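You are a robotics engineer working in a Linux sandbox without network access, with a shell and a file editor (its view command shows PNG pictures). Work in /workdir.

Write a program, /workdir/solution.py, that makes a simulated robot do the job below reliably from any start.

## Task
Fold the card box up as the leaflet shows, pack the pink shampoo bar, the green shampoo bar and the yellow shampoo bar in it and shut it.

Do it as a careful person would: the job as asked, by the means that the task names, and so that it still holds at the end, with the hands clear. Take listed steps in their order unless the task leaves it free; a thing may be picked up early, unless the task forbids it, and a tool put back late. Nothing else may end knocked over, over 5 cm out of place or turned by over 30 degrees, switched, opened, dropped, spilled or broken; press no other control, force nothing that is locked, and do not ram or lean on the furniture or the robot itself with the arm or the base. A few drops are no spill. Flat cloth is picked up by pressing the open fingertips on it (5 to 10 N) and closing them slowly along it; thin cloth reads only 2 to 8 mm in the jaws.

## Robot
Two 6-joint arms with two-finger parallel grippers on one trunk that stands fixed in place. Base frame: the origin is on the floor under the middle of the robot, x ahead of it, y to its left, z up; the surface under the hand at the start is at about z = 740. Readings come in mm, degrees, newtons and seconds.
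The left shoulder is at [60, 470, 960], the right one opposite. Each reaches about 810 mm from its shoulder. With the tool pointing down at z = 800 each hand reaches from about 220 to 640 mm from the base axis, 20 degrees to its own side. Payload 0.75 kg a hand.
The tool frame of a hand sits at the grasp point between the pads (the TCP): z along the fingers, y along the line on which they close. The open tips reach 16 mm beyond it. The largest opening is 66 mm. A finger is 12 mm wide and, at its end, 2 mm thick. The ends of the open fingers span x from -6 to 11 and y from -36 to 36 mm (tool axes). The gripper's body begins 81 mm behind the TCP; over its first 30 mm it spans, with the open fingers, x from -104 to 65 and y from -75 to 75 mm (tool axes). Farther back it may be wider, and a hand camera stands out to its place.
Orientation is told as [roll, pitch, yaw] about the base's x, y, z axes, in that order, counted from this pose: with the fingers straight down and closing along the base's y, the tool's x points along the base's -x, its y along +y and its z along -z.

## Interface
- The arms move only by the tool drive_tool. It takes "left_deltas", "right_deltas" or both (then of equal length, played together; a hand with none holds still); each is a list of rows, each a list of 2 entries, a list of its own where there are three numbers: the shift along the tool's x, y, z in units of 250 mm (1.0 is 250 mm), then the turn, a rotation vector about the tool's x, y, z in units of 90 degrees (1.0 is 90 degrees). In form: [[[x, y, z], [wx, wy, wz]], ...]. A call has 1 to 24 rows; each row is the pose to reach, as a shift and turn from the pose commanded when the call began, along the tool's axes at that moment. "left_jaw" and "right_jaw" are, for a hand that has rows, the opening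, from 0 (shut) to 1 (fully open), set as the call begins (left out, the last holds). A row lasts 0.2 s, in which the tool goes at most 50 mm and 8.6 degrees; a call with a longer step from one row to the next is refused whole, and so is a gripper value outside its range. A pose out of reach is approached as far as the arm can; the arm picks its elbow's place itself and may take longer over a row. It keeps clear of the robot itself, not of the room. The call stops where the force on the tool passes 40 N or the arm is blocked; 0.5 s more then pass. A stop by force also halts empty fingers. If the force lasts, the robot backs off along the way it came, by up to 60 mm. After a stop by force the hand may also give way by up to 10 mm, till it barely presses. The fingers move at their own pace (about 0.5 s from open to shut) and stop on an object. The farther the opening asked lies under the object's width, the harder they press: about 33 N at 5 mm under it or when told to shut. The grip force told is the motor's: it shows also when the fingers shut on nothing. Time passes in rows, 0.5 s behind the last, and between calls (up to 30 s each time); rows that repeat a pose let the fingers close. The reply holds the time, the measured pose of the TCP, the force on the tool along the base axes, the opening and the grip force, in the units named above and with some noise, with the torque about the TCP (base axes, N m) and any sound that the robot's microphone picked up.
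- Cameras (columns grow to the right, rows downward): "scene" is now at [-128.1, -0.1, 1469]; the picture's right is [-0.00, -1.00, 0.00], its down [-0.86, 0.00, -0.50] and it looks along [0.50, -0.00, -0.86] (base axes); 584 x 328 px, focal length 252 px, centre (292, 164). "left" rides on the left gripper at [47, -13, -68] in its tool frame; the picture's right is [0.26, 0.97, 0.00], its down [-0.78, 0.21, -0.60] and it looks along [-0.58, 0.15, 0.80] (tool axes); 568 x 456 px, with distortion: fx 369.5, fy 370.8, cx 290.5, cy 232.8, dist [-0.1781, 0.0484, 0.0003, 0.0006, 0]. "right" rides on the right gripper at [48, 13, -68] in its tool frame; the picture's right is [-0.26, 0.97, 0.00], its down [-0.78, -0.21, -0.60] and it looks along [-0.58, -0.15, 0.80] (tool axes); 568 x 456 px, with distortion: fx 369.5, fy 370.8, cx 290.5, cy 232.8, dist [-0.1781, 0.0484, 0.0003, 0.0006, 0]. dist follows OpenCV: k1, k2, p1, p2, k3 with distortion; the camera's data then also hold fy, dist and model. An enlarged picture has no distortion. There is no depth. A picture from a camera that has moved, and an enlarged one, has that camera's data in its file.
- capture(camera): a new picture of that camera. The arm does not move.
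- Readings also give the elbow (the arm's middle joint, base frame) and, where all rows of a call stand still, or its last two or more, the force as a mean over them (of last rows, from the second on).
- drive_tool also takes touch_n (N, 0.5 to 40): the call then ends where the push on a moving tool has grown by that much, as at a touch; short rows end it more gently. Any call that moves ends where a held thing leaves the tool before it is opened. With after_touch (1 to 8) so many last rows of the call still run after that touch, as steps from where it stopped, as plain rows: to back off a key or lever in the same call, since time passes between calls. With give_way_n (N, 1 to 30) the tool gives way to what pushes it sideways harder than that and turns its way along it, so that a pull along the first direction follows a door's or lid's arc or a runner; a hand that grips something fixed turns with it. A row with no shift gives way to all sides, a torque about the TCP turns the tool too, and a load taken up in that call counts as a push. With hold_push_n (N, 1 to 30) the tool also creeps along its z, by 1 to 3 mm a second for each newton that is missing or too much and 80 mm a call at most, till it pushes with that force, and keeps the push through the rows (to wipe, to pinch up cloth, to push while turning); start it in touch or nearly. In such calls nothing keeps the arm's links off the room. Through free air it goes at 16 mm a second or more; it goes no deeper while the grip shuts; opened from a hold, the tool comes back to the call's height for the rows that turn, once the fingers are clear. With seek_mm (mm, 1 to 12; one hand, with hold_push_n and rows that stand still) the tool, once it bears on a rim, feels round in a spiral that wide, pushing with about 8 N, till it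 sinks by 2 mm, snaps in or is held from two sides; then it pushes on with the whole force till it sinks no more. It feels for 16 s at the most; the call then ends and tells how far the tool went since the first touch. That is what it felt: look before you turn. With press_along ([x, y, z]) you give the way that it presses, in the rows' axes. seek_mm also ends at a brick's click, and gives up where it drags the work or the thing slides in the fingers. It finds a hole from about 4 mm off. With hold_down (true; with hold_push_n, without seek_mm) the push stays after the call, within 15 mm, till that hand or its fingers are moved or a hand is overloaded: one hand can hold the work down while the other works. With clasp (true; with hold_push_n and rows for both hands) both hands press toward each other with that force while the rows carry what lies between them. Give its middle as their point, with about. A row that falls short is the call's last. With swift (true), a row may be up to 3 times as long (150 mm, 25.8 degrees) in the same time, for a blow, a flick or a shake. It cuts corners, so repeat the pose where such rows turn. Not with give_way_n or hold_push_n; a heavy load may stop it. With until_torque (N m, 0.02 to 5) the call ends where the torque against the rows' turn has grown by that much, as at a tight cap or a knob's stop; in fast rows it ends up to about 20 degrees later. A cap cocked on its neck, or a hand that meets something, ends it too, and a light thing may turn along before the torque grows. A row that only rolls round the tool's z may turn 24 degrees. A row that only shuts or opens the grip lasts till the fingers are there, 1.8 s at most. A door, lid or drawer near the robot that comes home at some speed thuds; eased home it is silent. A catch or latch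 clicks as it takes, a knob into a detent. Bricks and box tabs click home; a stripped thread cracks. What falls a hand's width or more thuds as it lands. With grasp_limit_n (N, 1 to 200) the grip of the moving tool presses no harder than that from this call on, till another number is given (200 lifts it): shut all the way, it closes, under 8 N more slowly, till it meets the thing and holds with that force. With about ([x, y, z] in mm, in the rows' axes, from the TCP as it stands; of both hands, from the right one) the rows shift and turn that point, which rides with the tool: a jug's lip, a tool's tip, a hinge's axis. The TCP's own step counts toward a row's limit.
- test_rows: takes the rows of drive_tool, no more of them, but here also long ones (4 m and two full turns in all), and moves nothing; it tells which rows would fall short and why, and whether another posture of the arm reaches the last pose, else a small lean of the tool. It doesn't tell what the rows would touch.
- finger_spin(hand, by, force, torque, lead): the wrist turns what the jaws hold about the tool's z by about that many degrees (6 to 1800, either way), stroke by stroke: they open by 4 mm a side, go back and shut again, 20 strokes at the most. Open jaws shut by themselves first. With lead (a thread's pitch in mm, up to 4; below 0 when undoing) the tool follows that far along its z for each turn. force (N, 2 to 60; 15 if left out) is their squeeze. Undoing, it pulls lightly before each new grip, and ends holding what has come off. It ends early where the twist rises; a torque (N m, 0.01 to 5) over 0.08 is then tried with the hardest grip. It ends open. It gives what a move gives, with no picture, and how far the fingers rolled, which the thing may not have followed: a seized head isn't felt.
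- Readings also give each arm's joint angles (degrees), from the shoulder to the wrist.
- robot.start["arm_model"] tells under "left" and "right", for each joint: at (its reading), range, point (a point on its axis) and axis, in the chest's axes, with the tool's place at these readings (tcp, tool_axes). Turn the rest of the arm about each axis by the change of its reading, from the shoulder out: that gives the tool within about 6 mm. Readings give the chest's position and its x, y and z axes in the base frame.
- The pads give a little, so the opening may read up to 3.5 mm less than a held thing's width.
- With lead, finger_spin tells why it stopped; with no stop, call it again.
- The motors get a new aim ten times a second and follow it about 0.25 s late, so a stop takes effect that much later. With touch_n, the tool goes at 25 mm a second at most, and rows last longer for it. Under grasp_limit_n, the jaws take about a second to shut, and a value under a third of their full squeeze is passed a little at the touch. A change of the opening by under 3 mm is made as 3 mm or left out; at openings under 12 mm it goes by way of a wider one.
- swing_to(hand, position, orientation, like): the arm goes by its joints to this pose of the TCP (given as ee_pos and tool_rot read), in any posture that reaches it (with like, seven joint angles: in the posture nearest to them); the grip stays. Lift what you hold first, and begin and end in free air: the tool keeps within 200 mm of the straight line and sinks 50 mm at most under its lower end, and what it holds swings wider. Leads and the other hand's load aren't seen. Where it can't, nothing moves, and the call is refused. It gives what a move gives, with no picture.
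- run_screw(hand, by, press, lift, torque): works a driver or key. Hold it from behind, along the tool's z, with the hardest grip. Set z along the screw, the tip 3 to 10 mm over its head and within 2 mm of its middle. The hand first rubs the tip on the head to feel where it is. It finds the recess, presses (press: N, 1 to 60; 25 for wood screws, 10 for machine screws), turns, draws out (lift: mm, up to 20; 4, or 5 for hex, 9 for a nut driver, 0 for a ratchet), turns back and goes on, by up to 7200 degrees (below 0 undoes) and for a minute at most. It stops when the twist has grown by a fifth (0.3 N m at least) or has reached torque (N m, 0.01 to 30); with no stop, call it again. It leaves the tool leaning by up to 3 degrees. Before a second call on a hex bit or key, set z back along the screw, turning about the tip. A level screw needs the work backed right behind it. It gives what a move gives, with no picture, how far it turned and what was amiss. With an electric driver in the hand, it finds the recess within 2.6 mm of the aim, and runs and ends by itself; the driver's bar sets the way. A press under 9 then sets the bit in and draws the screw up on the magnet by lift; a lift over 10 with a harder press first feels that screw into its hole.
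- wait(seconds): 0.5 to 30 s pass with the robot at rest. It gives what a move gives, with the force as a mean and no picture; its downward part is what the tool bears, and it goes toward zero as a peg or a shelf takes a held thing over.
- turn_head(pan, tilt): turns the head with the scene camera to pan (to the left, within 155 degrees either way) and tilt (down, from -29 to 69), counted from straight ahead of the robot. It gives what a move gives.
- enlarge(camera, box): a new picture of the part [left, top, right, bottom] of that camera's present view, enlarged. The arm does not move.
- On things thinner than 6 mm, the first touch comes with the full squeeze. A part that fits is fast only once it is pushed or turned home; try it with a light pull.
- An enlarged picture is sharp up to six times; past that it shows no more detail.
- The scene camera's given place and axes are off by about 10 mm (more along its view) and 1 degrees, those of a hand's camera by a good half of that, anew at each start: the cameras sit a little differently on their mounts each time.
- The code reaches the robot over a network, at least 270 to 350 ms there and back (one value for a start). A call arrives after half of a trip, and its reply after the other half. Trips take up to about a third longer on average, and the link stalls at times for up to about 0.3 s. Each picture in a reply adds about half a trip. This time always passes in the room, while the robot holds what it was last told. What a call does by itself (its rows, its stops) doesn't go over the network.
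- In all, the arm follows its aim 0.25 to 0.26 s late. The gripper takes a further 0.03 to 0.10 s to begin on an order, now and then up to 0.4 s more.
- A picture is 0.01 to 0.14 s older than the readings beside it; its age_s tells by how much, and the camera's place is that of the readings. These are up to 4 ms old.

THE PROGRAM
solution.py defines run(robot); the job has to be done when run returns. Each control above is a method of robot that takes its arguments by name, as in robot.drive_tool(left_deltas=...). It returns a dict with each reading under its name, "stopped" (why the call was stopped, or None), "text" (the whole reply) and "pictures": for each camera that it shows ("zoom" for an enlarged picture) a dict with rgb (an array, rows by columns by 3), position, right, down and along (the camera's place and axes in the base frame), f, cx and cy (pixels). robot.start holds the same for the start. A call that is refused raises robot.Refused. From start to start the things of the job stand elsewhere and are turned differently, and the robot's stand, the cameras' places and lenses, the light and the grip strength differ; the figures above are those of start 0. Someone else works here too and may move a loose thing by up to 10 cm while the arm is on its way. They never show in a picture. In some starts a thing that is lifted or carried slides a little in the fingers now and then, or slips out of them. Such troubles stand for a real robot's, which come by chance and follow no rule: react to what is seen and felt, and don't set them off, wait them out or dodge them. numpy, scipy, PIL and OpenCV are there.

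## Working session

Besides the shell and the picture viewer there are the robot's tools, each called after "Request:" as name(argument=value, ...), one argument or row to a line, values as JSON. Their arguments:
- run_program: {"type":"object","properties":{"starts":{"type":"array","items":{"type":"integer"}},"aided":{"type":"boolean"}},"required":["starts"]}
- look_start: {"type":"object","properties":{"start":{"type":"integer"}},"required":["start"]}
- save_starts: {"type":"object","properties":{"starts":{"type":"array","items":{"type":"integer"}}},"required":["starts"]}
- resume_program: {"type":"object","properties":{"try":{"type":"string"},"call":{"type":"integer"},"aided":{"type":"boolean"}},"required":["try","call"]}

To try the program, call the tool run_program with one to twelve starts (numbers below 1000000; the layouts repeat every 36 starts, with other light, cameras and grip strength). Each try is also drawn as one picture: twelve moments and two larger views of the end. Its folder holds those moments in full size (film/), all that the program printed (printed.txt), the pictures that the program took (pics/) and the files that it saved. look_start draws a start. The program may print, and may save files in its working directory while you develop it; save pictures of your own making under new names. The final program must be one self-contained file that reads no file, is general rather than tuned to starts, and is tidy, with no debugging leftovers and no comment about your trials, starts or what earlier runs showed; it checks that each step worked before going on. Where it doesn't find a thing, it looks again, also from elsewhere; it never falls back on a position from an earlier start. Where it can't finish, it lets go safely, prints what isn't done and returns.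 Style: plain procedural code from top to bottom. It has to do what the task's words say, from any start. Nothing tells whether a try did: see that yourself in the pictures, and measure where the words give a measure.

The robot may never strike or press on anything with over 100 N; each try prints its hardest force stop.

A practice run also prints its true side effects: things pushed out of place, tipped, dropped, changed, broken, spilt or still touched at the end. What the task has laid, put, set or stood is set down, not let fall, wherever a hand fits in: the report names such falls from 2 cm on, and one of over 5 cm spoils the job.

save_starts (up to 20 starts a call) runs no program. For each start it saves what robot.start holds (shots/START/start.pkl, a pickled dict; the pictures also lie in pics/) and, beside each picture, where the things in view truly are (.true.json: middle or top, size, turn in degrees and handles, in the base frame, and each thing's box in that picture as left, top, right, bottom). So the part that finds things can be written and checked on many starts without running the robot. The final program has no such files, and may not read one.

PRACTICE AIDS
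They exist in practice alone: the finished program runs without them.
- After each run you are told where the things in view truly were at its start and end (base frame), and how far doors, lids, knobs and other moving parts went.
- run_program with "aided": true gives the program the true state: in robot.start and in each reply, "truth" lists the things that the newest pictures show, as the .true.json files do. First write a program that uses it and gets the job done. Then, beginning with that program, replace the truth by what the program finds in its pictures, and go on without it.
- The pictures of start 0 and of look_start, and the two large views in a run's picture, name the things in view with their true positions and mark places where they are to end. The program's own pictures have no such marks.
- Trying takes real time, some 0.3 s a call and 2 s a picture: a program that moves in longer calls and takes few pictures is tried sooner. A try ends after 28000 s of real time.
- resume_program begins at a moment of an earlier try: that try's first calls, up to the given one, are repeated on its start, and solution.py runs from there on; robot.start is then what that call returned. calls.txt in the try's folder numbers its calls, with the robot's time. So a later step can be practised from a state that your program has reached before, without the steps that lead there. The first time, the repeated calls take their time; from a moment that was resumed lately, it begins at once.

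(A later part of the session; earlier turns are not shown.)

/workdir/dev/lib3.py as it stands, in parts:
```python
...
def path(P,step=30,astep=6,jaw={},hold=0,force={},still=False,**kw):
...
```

Request:
run_program(
  starts=[220,221,222,223,224,225,226,227,228,229,230,231],
)

```text
start 220: the program ran to its end; ended at 1603 s after 707 calls; force stops 0; side effects: none; picture: runs/109_start220/film.png
truly, at the start (base frame, mm): card box middle [409.0, -84.0, 741.0], turned -158.0 degrees; shampoo bar middle [429.0, 245.0, 759.0], turned -92.0 degrees; card box inside top [410.0, -86.0, 743.0], turned -158.0 degrees; shampoo bar middle [518.0, 232.0, 759.0], turned -106.0 degrees; shampoo bar middle [607.0, 220.0, 759.0], turned -95.0 degrees; card box right side middle [299.0, -128.0, 741.0], turned to 0.0 degrees (shut 90.0, open 0.0); card box right front ear middle [263.0, -38.0, 741.0], turned to -0.0 degrees (shut 90.0, open 0.0); card box right back ear middle [334.0, -215.0, 741.0], turned to 0.0 degrees (shut 90.0, open 0.0); card box front wall middle [374.0, 4.0, 741.0], turned to -0.0 degrees (shut 90.0, open 0.0); card box back wall middle [444.0, -172.0, 741.0], turned to -0.0 degrees (shut 90.0, open 0.0); card box wall top middle [365.0, 28.0, 741.0], turned to -0.0 degrees (shut 90.0, open 0.0); drying board middle [518.0, 232.0, 744.0], turned -98.0 degrees; card box inner wall middle [355.0, 51.0, 741.0], turned to 0.0 degrees (shut 90.0, open 0.0); card box left front ear middle [484.0, 50.0, 741.0], turned to -0.0 degrees (shut 90.0, open 0.0); card box right lid wing middle [377.0, -297.0, 741.0], turned to 0.0 degrees (shut 90.0, open 0.0); card box left side middle [520.0, -40.0, 741.0], turned to 0.0 degrees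 (shut 90.0, open 0.0)
truly, at the end (base frame, mm): card box middle [322.0, -56.0, 741.0], turned -180.0 degrees; shampoo bar middle [267.0, -52.0, 754.0], turned -89.0 degrees; card box inside top [322.0, -57.0, 743.0], turned -180.0 degrees; shampoo bar middle [321.0, -52.0, 754.0], turned -90.0 degrees; shampoo bar middle [372.0, -54.0, 754.0], turned -89.0 degrees; card box back wall middle [322.0, -128.0, 764.0], turned to 87.4 degrees (shut 90.0, open 0.0); drying board middle [518.0, 232.0, 744.0], turned -98.0 degrees; card box right back ear middle [251.0, -124.0, 764.0], turned to 90.7 degrees (shut 90.0, open 0.0); card box left back ear middle [393.0, -123.0, 764.0], turned to 90.9 degrees (shut 90.0, open 0.0)
truly, parts that move: card box right side turns from 90 (shut) to 0 (open) degrees: 0 at the start, 0 to 151.5 on the way, 89.7 at the end; card box right front ear turns from 90 (shut) to 0 (open) degrees: -0 at the start, -40.4 to 155.8 on the way, 89.6 at the end; card box right back ear turns from 90 (shut) to 0 (open) degrees: 0 at the start, -41 to 161.1 on the way, 90.7 at the end; card box front wall turns from 90 (shut) to 0 (open) degrees: -0 at the start, -1.8 to 90.7 on the way, 89.3 at the end; card box back wall turns from 90 (shut) to 0 (open) degrees: -0 at the start, -0.6 to 90.6 on the way, 87.4 at the end; card box wall top turns from 90 (shut) to 0 (open) degrees: -0 at the start, -0.2 to 117.3 on the way, 90 at the end; card box inner wall turns from 90 (shut) to 0 (open) degrees: 0 at the start, -2.7 to 108.4 on the way, 89.1 at the end; card box left front ear turns from 90 (shut) to 0 (open) degrees: -0 at the start, -23.1 to 156.1 on the way, 89.6 at the end
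The box is folded, packed and shut.

start 221: the program ran to its end; ended at 1602 s after 720 calls; force stops 0; side effects: none; picture: runs/109_start221/film.png
truly, at the start (base frame, mm): card box middle [345.0, -258.0, 741.0], turned -147.0 degrees; shampoo bar middle [344.0, 89.0, 759.0], turned -62.0 degrees; card box inside top [346.0, -260.0, 743.0], turned -147.0 degrees; shampoo bar middle [428.0, 122.0, 759.0], turned -76.0 degrees; shampoo bar middle [511.0, 155.0, 759.0], turned -65.0 degrees; drying board middle [428.0, 122.0, 744.0], turned -68.0 degrees; card box back wall middle [396.0, -337.0, 741.0], turned to -0.0 degrees (shut 90.0, open 0.0); card box left back ear middle [496.0, -272.0, 741.0], turned to 0.0 degrees (shut 90.0, open 0.0); card box lid middle [444.0, -412.0, 741.0], turned to 0.0 degrees (shut 90.0, open 0.0); card box left side middle [445.0, -194.0, 741.0], turned to 0.0 degrees (shut 90.0, open 0.0); card box left lid wing middle [537.0, -356.0, 741.0], turned to 0.0 degrees (shut 90.0, open 0.0); card box right back ear middle [296.0, -401.0, 741.0], turned to 0.0 degrees (shut 90.0, open 0.0); card box right side middle [245.0, -323.0, 741.0], turned to 0.0 degrees (shut 90.0, open 0.0); card box left front ear middle [392.0, -112.0, 741.0], turned to -0.0 degrees (shut 90.0, open 0.0); card box front wall middle [294.0, -179.0, 741.0], turned to -0.0 degrees (shut 90.0, open 0.0); card box right lid wing middle [354.0, -474.0, 741.0], turned to 0.0 degrees (shut 90.0, open 0.0)
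truly, at the end (base frame, mm): card box middle [336.0, -53.0, 741.0], turned -178.0 degrees; shampoo bar middle [284.0, -50.0, 754.0], turned 2.0 degrees; card box inside top [336.0, -55.0, 743.0], turned -178.0 degrees; shampoo bar middle [340.0, -48.0, 754.0], turned 2.0 degrees; shampoo bar middle [391.0, -48.0, 754.0], turned -88.0 degrees; card box back wall middle [339.0, -126.0, 764.0], turned to 87.3 degrees (shut 90.0, open 0.0); card box right back ear middle [267.0, -124.0, 764.0], turned to 89.9 degrees (shut 90.0, open 0.0)
truly, parts that move: card box back wall turns from 90 (shut) to 0 (open) degrees: -0 at the start, -0.6 to 91.3 on the way, 87.3 at the end; card box left back ear turns from 90 (shut) to 0 (open) degrees: 0 at the start, -25.9 to 161.4 on the way, 89.5 at the end; card box lid turns from 90 (shut) to 0 (open) degrees: 0 at the start, -1 to 94.3 on the way, 93.6 at the end; card box left side turns from 90 (shut) to 0 (open) degrees: 0 at the start, 0 to 147.2 on the way, 89.6 at the end; card box left lid wing turns from 90 (shut) to 0 (open) degrees: 0 at the start, 0 to 167.7 on the way, 98 at the end; card box right back ear turns from 90 (shut) to 0 (open) degrees: 0 at the start, -37.4 to 161.1 on the way, 89.9 at the end; card box right side turns from 90 (shut) to 0 (open) degrees: 0 at the start, 0 to 150.3 on the way, 89.6 at the end; card box left front ear turns from 90 (shut) to 0 (open) degrees: -0 at the start, -25.6 to 156.4 on the way, 89.6 at the end
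The box is folded, packed and shut.

start 222: the program ran to its end; ended at 1626 s after 747 calls; force stops 0; side effects: none; picture: runs/109_start222/film.png
truly, at the start (base frame, mm): card box middle [305.0, -66.0, 741.0], turned 146.0 degrees; shampoo bar middle [352.0, 307.0, 759.0], turned -98.0 degrees; card box inside top [304.0, -68.0, 743.0], turned 146.0 degrees; shampoo bar middle [440.0, 285.0, 759.0], turned -112.0 degrees; shampoo bar middle [527.0, 263.0, 759.0], turned -101.0 degrees; card box front wall middle [357.0, 12.0, 741.0], turned to -0.0 degrees (shut 90.0, open 0.0); card box wall top middle [371.0, 34.0, 741.0], turned to -0.0 degrees (shut 90.0, open 0.0); drying board middle [440.0, 285.0, 744.0], turned -104.0 degrees; card box inner wall middle [386.0, 55.0, 741.0], turned to -0.0 degrees (shut 90.0, open 0.0); card box left side middle [404.0, -132.0, 741.0], turned to 0.0 degrees (shut 90.0, open 0.0); card box left front ear middle [457.0, -52.0, 741.0], turned to -0.0 degrees (shut 90.0, open 0.0); card box back wall middle [252.0, -145.0, 741.0], turned to -0.0 degrees (shut 90.0, open 0.0); card box right side middle [206.0, 0.0, 741.0], turned to 0.0 degrees (shut 90.0, open 0.0); card box right front ear middle [259.0, 80.0, 741.0], turned to -0.0 degrees (shut 90.0, open 0.0); card box left back ear middle [352.0, -210.0, 741.0], turned to 0.0 degrees (shut 90.0, open 0.0); card box lid middle [203.0, -219.0, 741.0], turned to -0.0 degrees (shut 90.0, open 0.0)
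truly, at the end (base frame, mm): card box middle [329.0, -51.0, 741.0], turned -178.0 degrees; shampoo bar middle [276.0, -50.0, 754.0], turned -88.0 degrees; card box inside top [329.0, -53.0, 743.0], turned -178.0 degrees; shampoo bar middle [328.0, -47.0, 754.0], turned -88.0 degrees; shampoo bar middle [379.0, -47.0, 754.0], turned -88.0 degrees; drying board middle [440.0, 285.0, 744.0], turned -104.0 degrees; card box back wall middle [332.0, -124.0, 764.0], turned to 87.4 degrees (shut 90.0, open 0.0); card box right back ear middle [260.0, -122.0, 764.0], turned to 89.4 degrees (shut 90.0, open 0.0)
truly, parts that move: card box front wall turns from 90 (shut) to 0 (open) degrees: -0 at the start, -3.3 to 90.6 on the way, 89.3 at the end; card box wall top turns from 90 (shut) to 0 (open) degrees: -0 at the start, -0.2 to 119.9 on the way, 91.1 at the end; card box inner wall turns from 90 (shut) to 0 (open) degrees: -0 at the start, -1.3 to 109.7 on the way, 88 at the end; card box left side turns from 90 (shut) to 0 (open) degrees: 0 at the start, 0 to 150.1 on the way, 89.1 at the end; card box left front ear turns from 90 (shut) to 0 (open) degrees: -0 at the start, -34.3 to 156.1 on the way, 89.6 at the end; card box back wall turns from 90 (shut) to 0 (open) degrees: -0 at the start, -0.7 to 90.6 on the way, 87.4 at the end; card box right side turns from 90 (shut) to 0 (open) degrees: 0 at the start, 0 to 145.6 on the way, 89.7 at the end; card box right front ear turns from 90 (shut) to 0 (open) degrees: -0 at the start, -21 to 155.4 on the way, 89.6 at the end
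The box is folded, packed and shut.

start 223: the program ran to its end; ended at 2042 s after 892 calls; force stops 1, the hardest at 40 N; side effects: none; picture: runs/109_start223/film.png
truly, at the start (base frame, mm): card box middle [339.0, -207.0, 741.0], turned 160.0 degrees; shampoo bar middle [560.0, 63.0, 759.0], turned 5.0 degrees; card box inside top [338.0, -208.0, 743.0], turned 160.0 degrees; shampoo bar middle [561.0, 153.0, 759.0], turned -9.0 degrees; shampoo bar middle [562.0, 243.0, 759.0], turned 2.0 degrees; card box front wall middle [371.0, -118.0, 741.0], turned to -0.0 degrees (shut 90.0, open 0.0); card box wall top middle [380.0, -94.0, 741.0], turned to -0.0 degrees (shut 90.0, open 0.0); card box right front ear middle [261.0, -75.0, 741.0], turned to -0.0 degrees (shut 90.0, open 0.0); card box inner wall middle [389.0, -70.0, 741.0], turned to -0.0 degrees (shut 90.0, open 0.0); card box right side middle [227.0, -165.0, 741.0], turned to 0.0 degrees (shut 90.0, open 0.0); card box left front ear middle [484.0, -157.0, 741.0], turned to -0.0 degrees (shut 90.0, open 0.0); card box back wall middle [306.0, -295.0, 741.0], turned to -0.0 degrees (shut 90.0, open 0.0); card box left side middle [451.0, -248.0, 741.0], turned to 0.0 degrees (shut 90.0, open 0.0); card box left back ear middle [418.0, -336.0, 741.0], turned to 0.0 degrees (shut 90.0, open 0.0); drying board middle [561.0, 153.0, 744.0], turned -1.0 degrees; card box lid middle [275.0, -379.0, 741.0], turned to -0.0 degrees (shut 90.0, open 0.0)
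truly, at the end (base frame, mm): card box middle [324.0, -50.0, 741.0], turned -180.0 degrees; shampoo bar middle [560.0, 63.0, 759.0], turned 5.0 degrees; card box inside top [324.0, -51.0, 743.0], turned -180.0 degrees; shampoo bar middle [561.0, 153.0, 759.0], turned -9.0 degrees; shampoo bar middle [562.0, 243.0, 759.0], turned 2.0 degrees; card box lid flap middle [325.0, -291.0, 817.0], turned to 55.4 degrees (shut 90.0, open 0.0); card box right lid wing middle [235.0, -223.0, 788.0], turned to 97.9 degrees (shut 90.0, open 0.0); card box lid middle [325.0, -227.0, 772.0], turned to 20.1 degrees (shut 90.0, open 0.0); card box left lid wing middle [416.0, -222.0, 788.0], turned to 94.4 degrees (shut 90.0, open 0.0); card box back wall middle [325.0, -144.0, 743.0], turned to 4.0 degrees (shut 90.0, open 0.0)
truly, parts that move: card box front wall turns from 90 (shut) to 0 (open) degrees: -0 at the start, -3.5 to 90.8 on the way, 89.4 at the end; card box wall top turns from 90 (shut) to 0 (open) degrees: -0 at the start, -0.2 to 118.4 on the way, 92 at the end; card box right front ear turns from 90 (shut) to 0 (open) degrees: -0 at the start, -47.4 to 165.6 on the way, 89.6 at the end; card box inner wall turns from 90 (shut) to 0 (open) degrees: -0 at the start, -1.3 to 108.5 on the way, 87.1 at the end; card box right side turns from 90 (shut) to 0 (open) degrees: 0 at the start, 0 to 152.9 on the way, 89.5 at the end; card box left front ear turns from 90 (shut) to 0 (open) degrees: -0 at the start, -28.6 to 154.6 on the way, 89.6 at the end; card box back wall turns from 90 (shut) to 0 (open) degrees: -0 at the start, -1.6 to 11.8 on the way, 4 at the end; card box left side turns from 90 (shut) to 0 (open) degrees: 0 at the start, 0 to 148.5 on the way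, 91.6 at the end
Trying to fold the ears in: the ears do not stand square.
Trying to roll the front wall over: the left hand does not reach [336.   1. 806.].
Trying to raise the back wall: the back wall did not rise.
Trying to raise the back wall: the right hand was stopped: stopped in row 5 (right hand): the force on the tool passed its limit at 40 N (the readings are from after the stop); the commanded pose is now the measured one.
Trying to raise the back wall: the back wall did not rise.
Trying to raise the back wall: the back wall did not rise.
Not done: raise the back wall, pack the bars, shut the lid, put the board back.

start 224: the program ran to its end; ended at 1737 s after 782 calls; force stops 0; side effects: none; picture: runs/109_start224/film.png
truly, at the start (base frame, mm): card box middle [400.0, 9.0, 741.0], turned 172.0 degrees; shampoo bar middle [300.0, 353.0, 759.0], turned -102.0 degrees; card box inside top [400.0, 7.0, 743.0], turned 172.0 degrees; shampoo bar middle [386.0, 325.0, 759.0], turned -116.0 degrees; shampoo bar middle [471.0, 297.0, 759.0], turned -105.0 degrees; card box right side middle [282.0, 26.0, 741.0], turned to 0.0 degrees (shut 90.0, open 0.0); card box right back ear middle [269.0, -66.0, 741.0], turned to 0.0 degrees (shut 90.0, open 0.0); card box right front ear middle [297.0, 122.0, 741.0], turned to -0.0 degrees (shut 90.0, open 0.0); card box back wall middle [386.0, -84.0, 741.0], turned to -0.0 degrees (shut 90.0, open 0.0); card box front wall middle [414.0, 102.0, 741.0], turned to -0.0 degrees (shut 90.0, open 0.0); drying board middle [386.0, 325.0, 744.0], turned -108.0 degrees; card box right lid wing middle [265.0, -159.0, 741.0], turned to 0.0 degrees (shut 90.0, open 0.0); card box wall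 top middle [418.0, 128.0, 741.0], turned to -0.0 degrees (shut 90.0, open 0.0); card box inner wall middle [422.0, 153.0, 741.0], turned to 0.0 degrees (shut 90.0, open 0.0); card box lid middle [373.0, -172.0, 741.0], turned to 0.0 degrees (shut 90.0, open 0.0); card box left side middle [518.0, -9.0, 741.0], turned to 0.0 degrees (shut 90.0, open 0.0)
truly, at the end (base frame, mm): card box middle [330.0, -61.0, 741.0], turned -179.0 degrees; shampoo bar middle [275.0, -55.0, 754.0], turned -89.0 degrees; card box inside top [330.0, -62.0, 743.0], turned -179.0 degrees; shampoo bar middle [329.0, -58.0, 754.0], turned -90.0 degrees; shampoo bar middle [379.0, -59.0, 754.0], turned -90.0 degrees; drying board middle [386.0, 325.0, 744.0], turned -108.0 degrees; card box back wall middle [331.0, -133.0, 764.0], turned to 87.5 degrees (shut 90.0, open 0.0); card box right back ear middle [259.0, -129.0, 764.0], turned to 90.8 degrees (shut 90.0, open 0.0); card box left back ear middle [402.0, -128.0, 764.0], turned to 90.9 degrees (shut 90.0, open 0.0)
truly, parts that move: card box right side turns from 90 (shut) to 0 (open) degrees: 0 at the start, 0 to 147.1 on the way, 89 at the end; card box right back ear turns from 90 (shut) to 0 (open) degrees: 0 at the start, -26.2 to 160.8 on the way, 90.8 at the end; card box right front ear turns from 90 (shut) to 0 (open) degrees: -0 at the start, -25.7 to 156.3 on the way, 89.6 at the end; card box back wall turns from 90 (shut) to 0 (open) degrees: -0 at the start, -0.6 to 91.6 on the way, 87.5 at the end; card box front wall turns from 90 (shut) to 0 (open) degrees: -0 at the start, -1.4 to 90.7 on the way, 89.3 at the end; card box right lid wing turns from 90 (shut) to 0 (open) degrees: 0 at the start, 0 to 164.5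 on the way, 96.8 at the end; card box wall top turns from 90 (shut) to 0 (open) degrees: -0 at the start, -0.1 to 118.7 on the way, 87.5 at the end; card box inner wall turns from 90 (shut) to 0 (open) degrees: 0 at the start, -1.3 to 109.8 on the way, 91.6 at the end
The box is folded, packed and shut.

start 225: the program ran to its end; ended at 1561 s after 700 calls; force stops 0; side effects: none; picture: runs/109_start225/film.png
truly, at the start (base frame, mm): card box middle [318.0, -173.0, 741.0], turned 176.0 degrees; shampoo bar middle [404.0, 105.0, 759.0], turned -5.0 degrees; card box inside top [318.0, -175.0, 743.0], turned 176.0 degrees; shampoo bar middle [420.0, 193.0, 759.0], turned -19.0 degrees; shampoo bar middle [437.0, 281.0, 759.0], turned -8.0 degrees; drying board middle [420.0, 193.0, 744.0], turned -11.0 degrees; card box front wall middle [325.0, -79.0, 741.0], turned to -0.0 degrees (shut 90.0, open 0.0); card box wall top middle [326.0, -53.0, 741.0], turned to -0.0 degrees (shut 90.0, open 0.0); card box inner wall middle [328.0, -28.0, 741.0], turned to 0.0 degrees (shut 90.0, open 0.0); card box right side middle [199.0, -165.0, 741.0], turned to -0.0 degrees (shut 90.0, open 0.0); card box left front ear middle [443.0, -85.0, 741.0], turned to -0.0 degrees (shut 90.0, open 0.0); card box back wall middle [311.0, -267.0, 741.0], turned to -0.0 degrees (shut 90.0, open 0.0); card box right back ear middle [193.0, -258.0, 741.0], turned to 0.0 degrees (shut 90.0, open 0.0); card box left side middle [437.0, -182.0, 741.0], turned to 0.0 degrees (shut 90.0, open 0.0); card box left back ear middle [430.0, -275.0, 741.0], turned to 0.0 degrees (shut 90.0, open 0.0); card box lid middle [305.0, -356.0, 741.0], turned to -0.0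 degrees (shut 90.0, open 0.0)
truly, at the end (base frame, mm): card box middle [336.0, -55.0, 741.0], turned -179.0 degrees; shampoo bar middle [284.0, -54.0, 754.0], turned 0.0 degrees; card box inside top [336.0, -57.0, 743.0], turned -179.0 degrees; shampoo bar middle [338.0, -53.0, 754.0], turned 2.0 degrees; shampoo bar middle [390.0, -51.0, 754.0], turned 1.0 degrees; drying board middle [420.0, 193.0, 744.0], turned -11.0 degrees; card box back wall middle [337.0, -128.0, 764.0], turned to 87.4 degrees (shut 90.0, open 0.0); card box right back ear middle [265.0, -124.0, 764.0], turned to 89.4 degrees (shut 90.0, open 0.0); card box left back ear middle [408.0, -123.0, 764.0], turned to 89.4 degrees (shut 90.0, open 0.0)
truly, parts that move: card box front wall turns from 90 (shut) to 0 (open) degrees: -0 at the start, -3.1 to 90.6 on the way, 89.3 at the end; card box wall top turns from 90 (shut) to 0 (open) degrees: -0 at the start, -0.2 to 118 on the way, 87.8 at the end; card box inner wall turns from 90 (shut) to 0 (open) degrees: 0 at the start, -1.4 to 109.3 on the way, 91.3 at the end; card box right side turns from 90 (shut) to 0 (open) degrees: -0 at the start, -0 to 149.5 on the way, 89.6 at the end; card box left front ear turns from 90 (shut) to 0 (open) degrees: -0 at the start, -27.2 to 155.6 on the way, 89.6 at the end; card box back wall turns from 90 (shut) to 0 (open) degrees: -0 at the start, -0.7 to 90.6 on the way, 87.4 at the end; card box right back ear turns from 90 (shut) to 0 (open) degrees: 0 at the start, -33.7 to 160.9 on the way, 89.4 at the end; card box left side turns from 90 (shut) to 0 (open) degrees: 0 at the start, 0 to 147.7 on the way, 89.6 at the end
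The box is folded, packed and shut.

start 226: the program ran to its end; ended at 1723 s after 773 calls; force stops 0; side effects: none; picture: runs/109_start226/film.png
truly, at the start (base frame, mm): card box middle [337.0, -142.0, 741.0], turned -168.0 degrees; shampoo bar middle [442.0, 337.0, 759.0], turned -148.0 degrees; card box inside top [337.0, -143.0, 743.0], turned -168.0 degrees; shampoo bar middle [482.0, 256.0, 759.0], turned -162.0 degrees; shampoo bar middle [522.0, 175.0, 759.0], turned -151.0 degrees; drying board middle [482.0, 256.0, 744.0], turned -154.0 degrees; card box front wall middle [318.0, -49.0, 741.0], turned to -0.0 degrees (shut 90.0, open 0.0); card box wall top middle [313.0, -24.0, 741.0], turned to -0.0 degrees (shut 90.0, open 0.0); card box inner wall middle [308.0, 1.0, 741.0], turned to 0.0 degrees (shut 90.0, open 0.0); card box right front ear middle [201.0, -71.0, 741.0], turned to -0.0 degrees (shut 90.0, open 0.0); card box right side middle [220.0, -166.0, 741.0], turned to 0.0 degrees (shut 90.0, open 0.0); card box left front ear middle [434.0, -23.0, 741.0], turned to -0.0 degrees (shut 90.0, open 0.0); card box left side middle [454.0, -118.0, 741.0], turned to 0.0 degrees (shut 90.0, open 0.0); card box back wall middle [356.0, -234.0, 741.0], turned to -0.0 degrees (shut 90.0, open 0.0); card box right back ear middle [239.0, -258.0, 741.0], turned to 0.0 degrees (shut 90.0, open 0.0); card box left back ear middle [472.0, -209.0, 741.0], turned to 0.0 degrees (shut 90.0, open 0.0)
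truly, at the end (base frame, mm): card box middle [323.0, 190.0, 741.0], turned -178.0 degrees; shampoo bar middle [271.0, 187.0, 754.0], turned -87.0 degrees; card box inside top [323.0, 188.0, 743.0], turned -178.0 degrees; shampoo bar middle [325.0, 189.0, 754.0], turned -177.0 degrees; shampoo bar middle [377.0, 189.0, 754.0], turned -87.0 degrees; card box wall top middle [320.0, 258.0, 787.0], turned to 90.2 degrees (shut 90.0, open 0.0); card box front wall middle [320.0, 262.0, 764.0], turned to 89.3 degrees (shut 90.0, open 0.0); card box inner wall middle [320.0, 254.0, 764.0], turned to 88.9 degrees (shut 90.0, open 0.0); card box right side middle [226.0, 186.0, 764.0], turned to 89.9 degrees (shut 90.0, open 0.0); drying board middle [484.0, 257.0, 744.0], turned -154.0 degrees; card box left side middle [420.0, 194.0, 764.0], turned to 89.3 degrees (shut 90.0, open 0.0)
truly, parts that move: card box front wall turns from 90 (shut) to 0 (open) degrees: -0 at the start, -1.4 to 90.8 on the way, 89.3 at the end; card box wall top turns from 90 (shut) to 0 (open) degrees: -0 at the start, -0.2 to 119.8 on the way, 90.2 at the end; card box inner wall turns from 90 (shut) to 0 (open) degrees: 0 at the start, -1.6 to 108.9 on the way, 88.9 at the end; card box right front ear turns from 90 (shut) to 0 (open) degrees: -0 at the start, -37.3 to 155.8 on the way, 89.6 at the end; card box right side turns from 90 (shut) to 0 (open) degrees: 0 at the start, 0 to 150.5 on the way, 89.9 at the end; card box left front ear turns from 90 (shut) to 0 (open) degrees: -0 at the start, -23 to 155.9 on the way, 89.6 at the end; card box left side turns from 90 (shut) to 0 (open) degrees: 0 at the start, 0 to 146.5 on the way, 89.3 at the end; card box back wall turns from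 90 (shut) to 0 (open) degrees: -0 at the start, -0.6 to 38.4 on the way, 12 at the end
Trying to shut the lid: the lid does not stay shut.
Trying to shut the lid: the top of the front wall was missed.
Trying to shut the lid: the box is not seen as it should be.
Trying to shut the lid: the box is not seen as it should be.
Not done: shut the lid, put the board back.

start 227: the program ran to its end; ended at 2323 s after 1058 calls; force stops 0; side effects: none; picture: runs/109_start227/film.png
truly, at the start (base frame, mm): card box middle [411.0, -40.0, 741.0], turned -161.0 degrees; shampoo bar middle [530.0, 286.0, 759.0], turned 121.0 degrees; card box inside top [412.0, -41.0, 743.0], turned -161.0 degrees; shampoo bar middle [448.0, 248.0, 759.0], turned 107.0 degrees; shampoo bar middle [366.0, 210.0, 759.0], turned 118.0 degrees; card box right side middle [299.0, -78.0, 741.0], turned to 0.0 degrees (shut 90.0, open 0.0); card box right front ear middle [267.0, 13.0, 741.0], turned to -0.0 degrees (shut 90.0, open 0.0); card box right back ear middle [329.0, -167.0, 741.0], turned to 0.0 degrees (shut 90.0, open 0.0); card box front wall middle [380.0, 49.0, 741.0], turned to -0.0 degrees (shut 90.0, open 0.0); drying board middle [448.0, 248.0, 744.0], turned 115.0 degrees; card box wall top middle [372.0, 74.0, 741.0], turned to -0.0 degrees (shut 90.0, open 0.0); card box back wall middle [442.0, -129.0, 741.0], turned to -0.0 degrees (shut 90.0, open 0.0); card box inner wall middle [364.0, 98.0, 741.0], turned to 0.0 degrees (shut 90.0, open 0.0); card box right lid wing middle [369.0, -251.0, 741.0], turned to 0.0 degrees (shut 90.0, open 0.0); card box lid middle [471.0, -213.0, 741.0], turned to 0.0 degrees (shut 90.0, open 0.0); card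 box left side middle [524.0, -1.0, 741.0], turned to 0.0 degrees (shut 90.0, open 0.0)
truly, at the end (base frame, mm): card box middle [332.0, -55.0, 741.0], turned 180.0 degrees; shampoo bar middle [379.0, -56.0, 754.0], turned 90.0 degrees; card box inside top [332.0, -56.0, 743.0], turned 180.0 degrees; shampoo bar middle [329.0, -54.0, 754.0], turned 180.0 degrees; shampoo bar middle [278.0, -53.0, 754.0], turned 180.0 degrees; drying board middle [448.0, 248.0, 744.0], turned 115.0 degrees; card box back wall middle [331.0, -127.0, 764.0], turned to 87.4 degrees (shut 90.0, open 0.0); card box right back ear middle [260.0, -123.0, 764.0], turned to 90.0 degrees (shut 90.0, open 0.0); card box left back ear middle [403.0, -123.0, 764.0], turned to 89.8 degrees (shut 90.0, open 0.0)
truly, parts that move: card box right side turns from 90 (shut) to 0 (open) degrees: 0 at the start, 0 to 153 on the way, 89.4 at the end; card box right front ear turns from 90 (shut) to 0 (open) degrees: -0 at the start, -46.5 to 156 on the way, 89.6 at the end; card box right back ear turns from 90 (shut) to 0 (open) degrees: 0 at the start, -47.1 to 161.2 on the way, 90 at the end; card box front wall turns from 90 (shut) to 0 (open) degrees: -0 at the start, -1.7 to 90.7 on the way, 89.3 at the end; card box wall top turns from 90 (shut) to 0 (open) degrees: -0 at the start, -0.2 to 119.1 on the way, 90.1 at the end; card box back wall turns from 90 (shut) to 0 (open) degrees: -0 at the start, -0.6 to 90.7 on the way, 87.4 at the end; card box inner wall turns from 90 (shut) to 0 (open) degrees: 0 at the start, -1.3 to 107.4 on the way, 89 at the end; card box right lid wing turns from 90 (shut) to 0 (open) degrees: 0 at the start, 0 to 159.9 on the way, 94 at the end
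Trying to lift the flap: the panel stays at 1 degrees.
The box is folded, packed and shut.

start 228: the program ran to its end; ended at 2378 s after 1095 calls; force stops 0; side effects: none; picture: runs/109_start228/film.png
truly, at the start (base frame, mm): card box middle [361.0, -182.0, 741.0], turned -24.0 degrees; shampoo bar middle [525.0, 230.0, 759.0], turned 106.0 degrees; card box inside top [361.0, -180.0, 743.0], turned -24.0 degrees; shampoo bar middle [436.0, 215.0, 759.0], turned 92.0 degrees; shampoo bar middle [347.0, 200.0, 759.0], turned 103.0 degrees; card box back wall middle [399.0, -96.0, 741.0], turned to -0.0 degrees (shut 90.0, open 0.0); card box front wall middle [323.0, -268.0, 741.0], turned to -0.0 degrees (shut 90.0, open 0.0); card box right side middle [470.0, -230.0, 741.0], turned to 0.0 degrees (shut 90.0, open 0.0); card box wall top middle [312.0, -292.0, 741.0], turned to -0.0 degrees (shut 90.0, open 0.0); card box left side middle [252.0, -134.0, 741.0], turned to 0.0 degrees (shut 90.0, open 0.0); card box right back ear middle [507.0, -144.0, 741.0], turned to 0.0 degrees (shut 90.0, open 0.0); card box right front ear middle [430.0, -318.0, 741.0], turned to -0.0 degrees (shut 90.0, open 0.0); card box inner wall middle [302.0, -315.0, 741.0], turned to 0.0 degrees (shut 90.0, open 0.0); card box left back ear middle [290.0, -48.0, 741.0], turned to 0.0 degrees (shut 90.0, open 0.0); card box left front ear middle [213.0, -222.0, 741.0], turned to -0.0 degrees (shut 90.0, open 0.0); card box lid middle [435.0, -14.0, 741.0], turned to 0.0 degrees (shut 90.0, open 0.0)
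truly, at the end (base frame, mm): card box middle [338.0, -51.0, 741.0], turned -179.0 degrees; shampoo bar middle [390.0, -52.0, 754.0], turned 91.0 degrees; card box inside top [338.0, -53.0, 743.0], turned -179.0 degrees; shampoo bar middle [337.0, -52.0, 754.0], turned 1.0 degrees; shampoo bar middle [286.0, -53.0, 754.0], turned -179.0 degrees; drying board middle [436.0, 215.0, 744.0], turned 100.0 degrees; card box back wall middle [338.0, -124.0, 764.0], turned to 87.4 degrees (shut 90.0, open 0.0); card box right back ear middle [267.0, -120.0, 764.0], turned to 90.5 degrees (shut 90.0, open 0.0); card box left back ear middle [410.0, -119.0, 764.0], turned to 90.7 degrees (shut 90.0, open 0.0)
truly, parts that move: card box back wall turns from 90 (shut) to 0 (open) degrees: -0 at the start, -0.6 to 91.1 on the way, 87.4 at the end; card box front wall turns from 90 (shut) to 0 (open) degrees: -0 at the start, -1 to 90.9 on the way, 89.3 at the end; card box right side turns from 90 (shut) to 0 (open) degrees: 0 at the start, 0 to 147.3 on the way, 89.1 at the end; card box wall top turns from 90 (shut) to 0 (open) degrees: -0 at the start, -0.1 to 118.3 on the way, 88.5 at the end; card box left side turns from 90 (shut) to 0 (open) degrees: 0 at the start, 0 to 146.6 on the way, 89.7 at the end; card box right back ear turns from 90 (shut) to 0 (open) degrees: 0 at the start, -27 to 161.4 on the way, 90.5 at the end; card box right front ear turns from 90 (shut) to 0 (open) degrees: -0 at the start, -26.5 to 155.8 on the way, 89.6 at the end; card box inner wall turns from 90 (shut) to 0 (open) degrees: 0 at the start, -1.2 to 107.4 on the way, 90.6 at the end
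Trying to find the box: the arms could not be measured against the blank.
The box is folded, packed and shut.

start 229: the program ran to its end; ended at 1760 s after 814 calls; force stops 0; side effects: none; picture: runs/109_start229/film.png
truly, at the start (base frame, mm): card box middle [353.0, -141.0, 741.0], turned 150.0 degrees; shampoo bar middle [577.0, 248.0, 759.0], turned 120.0 degrees; card box inside top [352.0, -143.0, 743.0], turned 150.0 degrees; shampoo bar middle [495.0, 212.0, 759.0], turned 106.0 degrees; shampoo bar middle [413.0, 175.0, 759.0], turned 117.0 degrees; card box front wall middle [401.0, -60.0, 741.0], turned to -0.0 degrees (shut 90.0, open 0.0); card box right side middle [250.0, -82.0, 741.0], turned to 0.0 degrees (shut 90.0, open 0.0); card box back wall middle [306.0, -223.0, 741.0], turned to -0.0 degrees (shut 90.0, open 0.0); card box wall top middle [414.0, -38.0, 741.0], turned to -0.0 degrees (shut 90.0, open 0.0); card box right front ear middle [299.0, 2.0, 741.0], turned to -0.0 degrees (shut 90.0, open 0.0); card box inner wall middle [426.0, -16.0, 741.0], turned to -0.0 degrees (shut 90.0, open 0.0); card box left side middle [456.0, -201.0, 741.0], turned to 0.0 degrees (shut 90.0, open 0.0); card box left front ear middle [505.0, -118.0, 741.0], turned to -0.0 degrees (shut 90.0, open 0.0); card box left back ear middle [409.0, -282.0, 741.0], turned to 0.0 degrees (shut 90.0, open 0.0); card box lid middle [261.0, -300.0, 741.0], turned to -0.0 degrees (shut 90.0, open 0.0); drying board middle [495.0, 212.0, 744.0], turned 114.0 degrees
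truly, at the end (base frame, mm): card box middle [333.0, -60.0, 741.0], turned -179.0 degrees; shampoo bar middle [384.0, -62.0, 754.0], turned 91.0 degrees; card box inside top [333.0, -62.0, 743.0], turned -179.0 degrees; shampoo bar middle [333.0, -59.0, 754.0], turned 91.0 degrees; shampoo bar middle [283.0, -61.0, 754.0], turned -179.0 degrees; drying board middle [495.0, 212.0, 744.0], turned 114.0 degrees; card box back wall middle [335.0, -133.0, 764.0], turned to 87.4 degrees (shut 90.0, open 0.0); card box right back ear middle [264.0, -130.0, 764.0], turned to 90.5 degrees (shut 90.0, open 0.0); card box left back ear middle [406.0, -127.0, 764.0], turned to 90.5 degrees (shut 90.0, open 0.0)
truly, parts that move: card box front wall turns from 90 (shut) to 0 (open) degrees: -0 at the start, -2.9 to 90.6 on the way, 89.3 at the end; card box right side turns from 90 (shut) to 0 (open) degrees: 0 at the start, 0 to 147.3 on the way, 89.7 at the end; card box back wall turns from 90 (shut) to 0 (open) degrees: -0 at the start, -0.7 to 91.2 on the way, 87.4 at the end; card box wall top turns from 90 (shut) to 0 (open) degrees: -0 at the start, -0.2 to 118 on the way, 90.6 at the end; card box right front ear turns from 90 (shut) to 0 (open) degrees: -0 at the start, -27.2 to 155.8 on the way, 89.6 at the end; card box inner wall turns from 90 (shut) to 0 (open) degrees: -0 at the start, -1.3 to 107.3 on the way, 88.5 at the end; card box left side turns from 90 (shut) to 0 (open) degrees: 0 at the start, 0 to 147.6 on the way, 89.3 at the end; card box left front ear turns from 90 (shut) to 0 (open) degrees: -0 at the start, -27.6 to 155.9 on the way, 89.6 at the end
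The box is folded, packed and shut.

start 230: the program ran to its end; ended at 1638 s after 754 calls; force stops 0; side effects: none; picture: runs/109_start230/film.png
truly, at the start (base frame, mm): card box middle [378.0, -183.0, 741.0], turned 167.0 degrees; shampoo bar middle [586.0, 194.0, 759.0], turned 118.0 degrees; card box inside top [378.0, -184.0, 743.0], turned 167.0 degrees; shampoo bar middle [502.0, 161.0, 759.0], turned 104.0 degrees; shampoo bar middle [418.0, 128.0, 759.0], turned 115.0 degrees; drying board middle [502.0, 161.0, 744.0], turned 112.0 degrees; card box right side middle [262.0, -156.0, 741.0], turned to -0.0 degrees (shut 90.0, open 0.0); card box right front ear middle [284.0, -61.0, 741.0], turned to -0.0 degrees (shut 90.0, open 0.0); card box front wall middle [399.0, -91.0, 741.0], turned to -0.0 degrees (shut 90.0, open 0.0); card box right back ear middle [241.0, -247.0, 741.0], turned to 0.0 degrees (shut 90.0, open 0.0); card box back wall middle [357.0, -274.0, 741.0], turned to -0.0 degrees (shut 90.0, open 0.0); card box wall top middle [405.0, -65.0, 741.0], turned to -0.0 degrees (shut 90.0, open 0.0); card box inner wall middle [411.0, -41.0, 741.0], turned to -0.0 degrees (shut 90.0, open 0.0); card box left side middle [494.0, -209.0, 741.0], turned to 0.0 degrees (shut 90.0, open 0.0); card box right lid wing middle [230.0, -339.0, 741.0], turned to 0.0 degrees (shut 90.0, open 0.0); card box lid middle [337.0, -361.0, 741.0], turned to -0.0 degrees (shut 90.0, open 0.0)
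truly, at the end (base frame, mm): card box middle [331.0, -58.0, 741.0], turned 179.0 degrees; shampoo bar middle [280.0, -55.0, 754.0], turned 89.0 degrees; card box inside top [331.0, -60.0, 743.0], turned 179.0 degrees; shampoo bar middle [335.0, -53.0, 754.0], turned 179.0 degrees; shampoo bar middle [386.0, -55.0, 754.0], turned 179.0 degrees; card box back wall middle [330.0, -130.0, 764.0], turned to 87.4 degrees (shut 90.0, open 0.0); card box right back ear middle [259.0, -125.0, 764.0], turned to 90.2 degrees (shut 90.0, open 0.0); card box left back ear middle [401.0, -127.0, 764.0], turned to 89.9 degrees (shut 90.0, open 0.0)
truly, parts that move: card box right side turns from 90 (shut) to 0 (open) degrees: -0 at the start, -0 to 150.8 on the way, 89.9 at the end; card box right front ear turns from 90 (shut) to 0 (open) degrees: -0 at the start, -38.6 to 156.1 on the way, 89.6 at the end; card box front wall turns from 90 (shut) to 0 (open) degrees: -0 at the start, -3.3 to 90.8 on the way, 89.3 at the end; card box right back ear turns from 90 (shut) to 0 (open) degrees: 0 at the start, -39.2 to 161.1 on the way, 90.2 at the end; card box back wall turns from 90 (shut) to 0 (open) degrees: -0 at the start, -0.6 to 90.6 on the way, 87.4 at the end; card box wall top turns from 90 (shut) to 0 (open) degrees: -0 at the start, -0.1 to 119.9 on the way, 89.7 at the end; card box inner wall turns from 90 (shut) to 0 (open) degrees: -0 at the start, -1.3 to 108.3 on the way, 89.4 at the end; card box left side turns from 90 (shut) to 0 (open) degrees: 0 at the start, 0 to 146.6 on the way, 89.7 at the end
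The box is folded, packed and shut.

start 231: the program ran to its end; ended at 1899 s after 862 calls; force stops 0; side effects: none; picture: runs/109_start231/film.png
truly, at the start (base frame, mm): card box middle [452.0, -86.0, 741.0], turned -150.0 degrees; shampoo bar middle [377.0, 173.0, 759.0], turned -80.0 degrees; card box inside top [453.0, -88.0, 743.0], turned -150.0 degrees; shampoo bar middle [467.0, 179.0, 759.0], turned -94.0 degrees; shampoo bar middle [556.0, 186.0, 759.0], turned -83.0 degrees; drying board middle [467.0, 179.0, 744.0], turned -86.0 degrees; card box inner wall middle [380.0, 41.0, 741.0], turned to 0.0 degrees (shut 90.0, open 0.0); card box wall top middle [393.0, 18.0, 741.0], turned to -0.0 degrees (shut 90.0, open 0.0); card box left front ear middle [508.0, 57.0, 741.0], turned to -0.0 degrees (shut 90.0, open 0.0); card box front wall middle [405.0, -4.0, 741.0], turned to -0.0 degrees (shut 90.0, open 0.0); card box right front ear middle [301.0, -61.0, 741.0], turned to -0.0 degrees (shut 90.0, open 0.0); card box right side middle [348.0, -145.0, 741.0], turned to 0.0 degrees (shut 90.0, open 0.0); card box right back ear middle [395.0, -226.0, 741.0], turned to 0.0 degrees (shut 90.0, open 0.0); card box left side middle [556.0, -27.0, 741.0], turned to 0.0 degrees (shut 90.0, open 0.0); card box back wall middle [498.0, -168.0, 741.0], turned to -0.0 degrees (shut 90.0, open 0.0); card box right lid wing middle [449.0, -302.0, 741.0], turned to 0.0 degrees (shut 90.0, open 0.0)
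truly, at the end (base frame, mm): card box middle [354.0, -59.0, 741.0], turned 180.0 degrees; shampoo bar middle [304.0, -54.0, 754.0], turned 0.0 degrees; card box inside top [354.0, -61.0, 743.0], turned 180.0 degrees; shampoo bar middle [358.0, -57.0, 754.0], turned -90.0 degrees; shampoo bar middle [409.0, -56.0, 754.0], turned -90.0 degrees; drying board middle [467.0, 179.0, 744.0], turned -86.0 degrees; card box back wall middle [354.0, -132.0, 764.0], turned to 87.4 degrees (shut 90.0, open 0.0); card box right back ear middle [283.0, -127.0, 764.0], turned to 90.8 degrees (shut 90.0, open 0.0)
truly, parts that move: card box inner wall turns from 90 (shut) to 0 (open) degrees: 0 at the start, -1.1 to 107.5 on the way, 91.9 at the end; card box wall top turns from 90 (shut) to 0 (open) degrees: -0 at the start, -0.2 to 117.1 on the way, 87.2 at the end; card box left front ear turns from 90 (shut) to 0 (open) degrees: -0 at the start, -23.1 to 156.2 on the way, 89.6 at the end; card box front wall turns from 90 (shut) to 0 (open) degrees: -0 at the start, -3.1 to 90.6 on the way, 89.3 at the end; card box right front ear turns from 90 (shut) to 0 (open) degrees: -0 at the start, -29.5 to 155.7 on the way, 89.6 at the end; card box right side turns from 90 (shut) to 0 (open) degrees: 0 at the start, 0 to 148.9 on the way, 89.7 at the end; card box right back ear turns from 90 (shut) to 0 (open) degrees: 0 at the start, -30.1 to 160.9 on the way, 90.8 at the end; card box left side turns from 90 (shut) to 0 (open) degrees: 0 at the start, 0 to 146.2 on the way, 89.7 at the end
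Carrying the yellow bar: it has slipped.
The box is folded, packed and shut.
```

View /workdir/runs/109_start226/film.png

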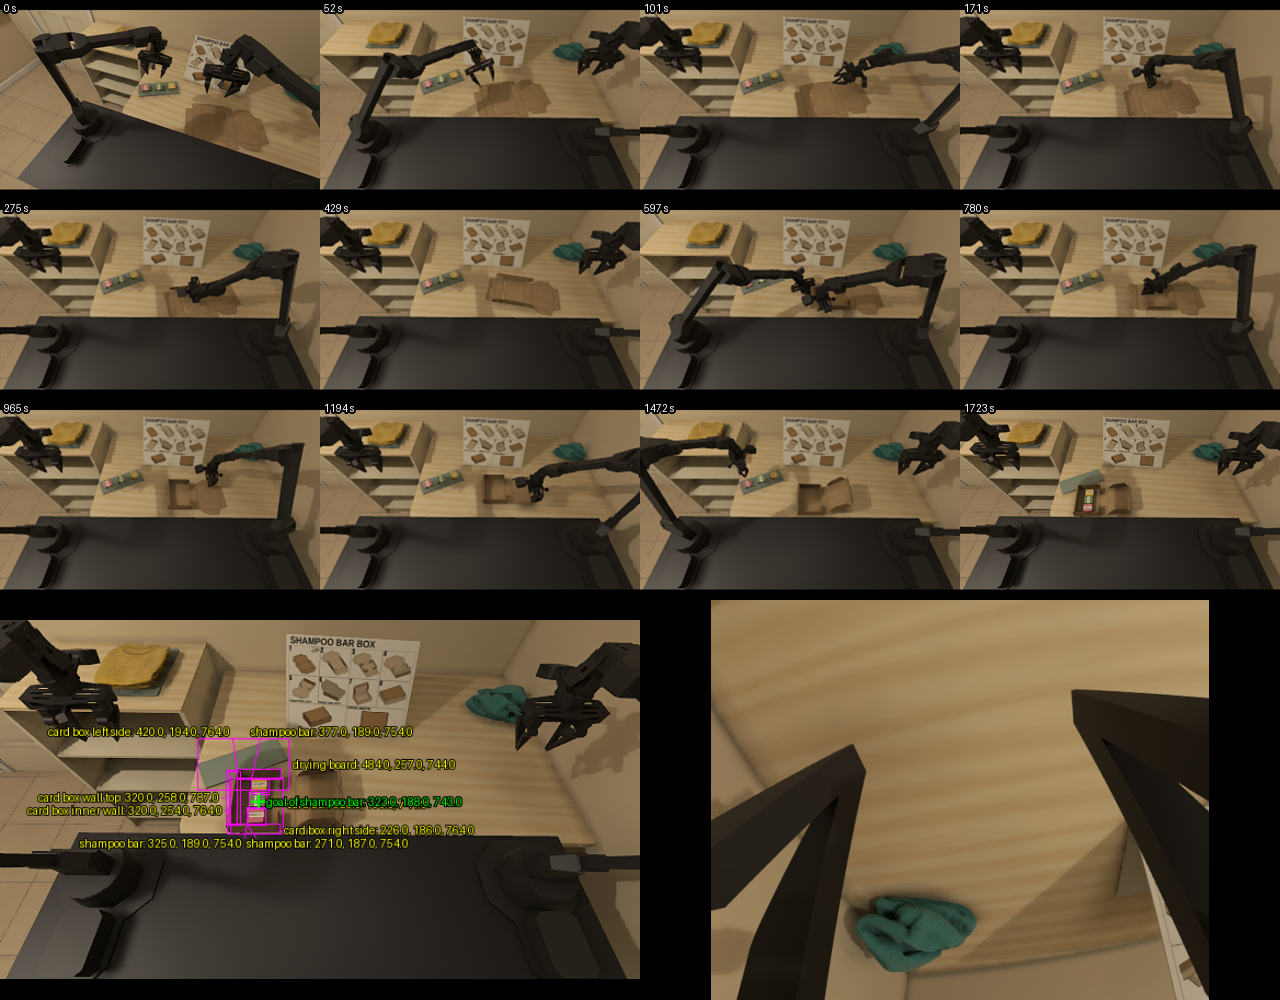

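```bash
cd /workdir; ls runs/109_start226; tail -75 runs/109_start226/calls.txt | cut -c1-170; ls runs/109_start226/pics | grep png | tail -32 | tr '\n' ' '
```

```text
calls.txt
film
film.png
pics
printed.txt
solution.py
699 1585.7 s enlarge
700 1586.3 s enlarge
701 1586.9 s enlarge
702 1592.4 s drive_tool
703 1592.8 s capture
704 1594.8 s drive_tool
705 1596.5 s drive_tool
706 1598.8 s drive_tool
707 1601.3 s drive_tool
708 1606.2 s drive_tool
709 1607.9 s drive_tool
710 1609.6 s drive_tool
711 1611.3 s drive_tool
712 1612.6 s drive_tool
713 1613.9 s drive_tool
714 1615.2 s drive_tool
715 1616.5 s drive_tool
716 1617.8 s drive_tool
717 1619.0 s drive_tool
718 1620.4 s drive_tool
719 1621.6 s drive_tool
720 1622.9 s drive_tool
721 1624.2 s drive_tool
722 1625.5 s drive_tool
723 1627.2 s drive_tool
724 1629.0 s drive_tool
725 1632.9 s drive_tool
726 1637.0 s drive_tool
727 1638.1 s drive_tool
728 1639.2 s drive_tool
729 1640.6 s drive_tool
730 1645.2 s drive_tool
731 1651.0 s wait
732 1651.4 s enlarge
733 1653.4 s swing_to
734 1654.5 s swing_to
735 1654.9 s enlarge
736 1656.2 s enlarge
737 1657.0 s enlarge
738 1658.2 s enlarge
739 1665.4 s drive_tool
740 1665.8 s capture
741 1670.5 s drive_tool
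742 1670.9 s capture
743 1676.1 s drive_tool
744 1680.9 s drive_tool
745 1681.3 s capture
746 1683.5 s drive_tool
747 1685.1 s drive_tool
748 1687.5 s drive_tool
749 1688.5 s drive_tool
750 1689.6 s drive_tool
751 1692.1 s drive_tool
752 1693.2 s drive_tool
753 1694.3 s drive_tool
754 1696.6 s drive_tool
755 1697.8 s drive_tool
756 1699.3 s drive_tool
757 1700.5 s drive_tool
758 1702.2 s drive_tool
759 1703.4 s swing_to
760 1705.3 s drive_tool
761 1709.6 s drive_tool
762 1710.8 s swing_to
763 1711.1 s enlarge
764 1711.9 s enlarge
765 1712.8 s enlarge
766 1715.1 s swing_to
767 1716.3 s swing_to
768 1716.7 s enlarge
769 1717.4 s enlarge
770 1718.4 s enlarge
771 1720.7 s swing_to
772 1721.8 s swing_to
773 1722.9 s drive_tool
732_zoom.png 733_zoom.png 734_zoom.png 735_zoom.png 736_zoom.png 739_left.png 742_left.png 744_left.png 748_left.png 751_left.png 758_zoom.png 759_zoom.png 760_zoom.png 761_zoom.png 762_zoom.png 763_zoom.png 764_zoom.png 766_left.png 796_zoom.png 799_zoom.png 800_zoom.png 801_zoom.png 802_zoom.png 804_right.png 806_right.png 809_left.png 827_zoom.png 828_zoom.png 829_zoom.png 832_zoom.png 833_zoom.png 834_zoom.png 
```

```bash
cd /workdir; cat > sheet.py <<'E'
"sheet.py RUN n.. : contact sheet of pictures (by file number) -> m.png"
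import sys,glob,os
from PIL import Image,ImageDraw
d=glob.glob(f'runs/{sys.argv[1]}*')[0]; F=[glob.glob(f'{d}/pics/{int(n):03d}_*.png')[0] for n in sys.argv[2:]]
c=2 if len(F)<=4 else 3; W=1260//c; H=W*2//3
S=Image.new('RGB',(c*W,((len(F)+c-1)//c)*H))
for k,f in enumerate(F):
    im=Image.open(f).convert('RGB'); w,h=im.size
    if w>h*1.5: im=im.crop(((w-h*3//2)//2,0,(w+h*3//2)//2,h))
    im.thumbnail((W,H),Image.LANCZOS)
    ImageDraw.Draw(im).text((4,4),os.path.basename(f),fill='yellow'); S.paste(im,(k%c*W,k//c*H))
S.save('m.png')
E
ls runs/109_start226/pics | grep png | sed 's/.png//' | tr '\n' ' ' | cut -c300-; echo; ls runs/109_start223/pics | grep png | sed 's/.png//' | tr '\n' ' ' | cut -c300-
```

```text
om 110_zoom 126_zoom 129_right 156_zoom 157_zoom 167_zoom 184_zoom 199_zoom 223_zoom 250_zoom 251_zoom 260_zoom 305_zoom 309_zoom 326_zoom 328_right 330_right 347_zoom 349_right 351_right 365_zoom 367_right 369_right 376_left 387_zoom 389_right 392_right 394_zoom 403_zoom 408_left 438_zoom 439_zoom 448_zoom 465_zoom 467_right 469_right 485_zoom 487_right 512_zoom 513_zoom 522_zoom 538_zoom 552_zoom 575_zoom 576_zoom 586_zoom 601_zoom 603_right 605_right 623_zoom 625_right 627_right 644_zoom 645_zoom 654_zoom 657_left 679_zoom 681_right 683_zoom 684_zoom 685_zoom 686_zoom 689_left 692_left 694_left 698_left 701_left 707_zoom 708_zoom 709_zoom 710_zoom 711_zoom 713_left 716_left 718_left 722_left 725_left 732_zoom 733_zoom 734_zoom 735_zoom 736_zoom 739_left 742_left 744_left 748_left 751_left 758_zoom 759_zoom 760_zoom 761_zoom 762_zoom 763_zoom 764_zoom 766_left 796_zoom 799_zoom 800_zoom 801_zoom 802_zoom 804_right 806_right 809_left 827_zoom 828_zoom 829_zoom 832_zoom 833_zoom 834_zoom 

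om 118_zoom 134_zoom 137_right 162_zoom 163_zoom 173_zoom 190_zoom 205_zoom 229_zoom 253_zoom 256_right 282_zoom 285_right 311_zoom 313_right 315_zoom 325_zoom 367_zoom 369_right 382_zoom 394_zoom 406_zoom 414_zoom 429_zoom 433_zoom 434_zoom 450_zoom 452_right 454_right 471_zoom 473_right 475_right 489_zoom 491_right 493_right 499_left 511_zoom 513_right 515_right 517_zoom 526_zoom 527_zoom 532_left 549_zoom 558_zoom 564_left 591_zoom 593_right 596_right 598_zoom 607_zoom 623_zoom 637_zoom 639_right 641_right 658_zoom 660_right 683_zoom 684_zoom 694_zoom 709_zoom 724_zoom 746_zoom 747_zoom 756_zoom 773_zoom 775_right 777_right 793_zoom 795_right 797_right 814_zoom 815_zoom 824_zoom 826_left 848_zoom 849_zoom 852_right 854_right 858_zoom 859_zoom 868_zoom 870_left 890_zoom 892_right 894_right 898_left 920_zoom 922_right 924_right 928_zoom 930_left 953_zoom 955_right 957_right 
```

```bash
cd /workdir; python3 sheet.py 109_start226 305 309 654 679 683 764 796 766 804
```

```text
(no output)
```

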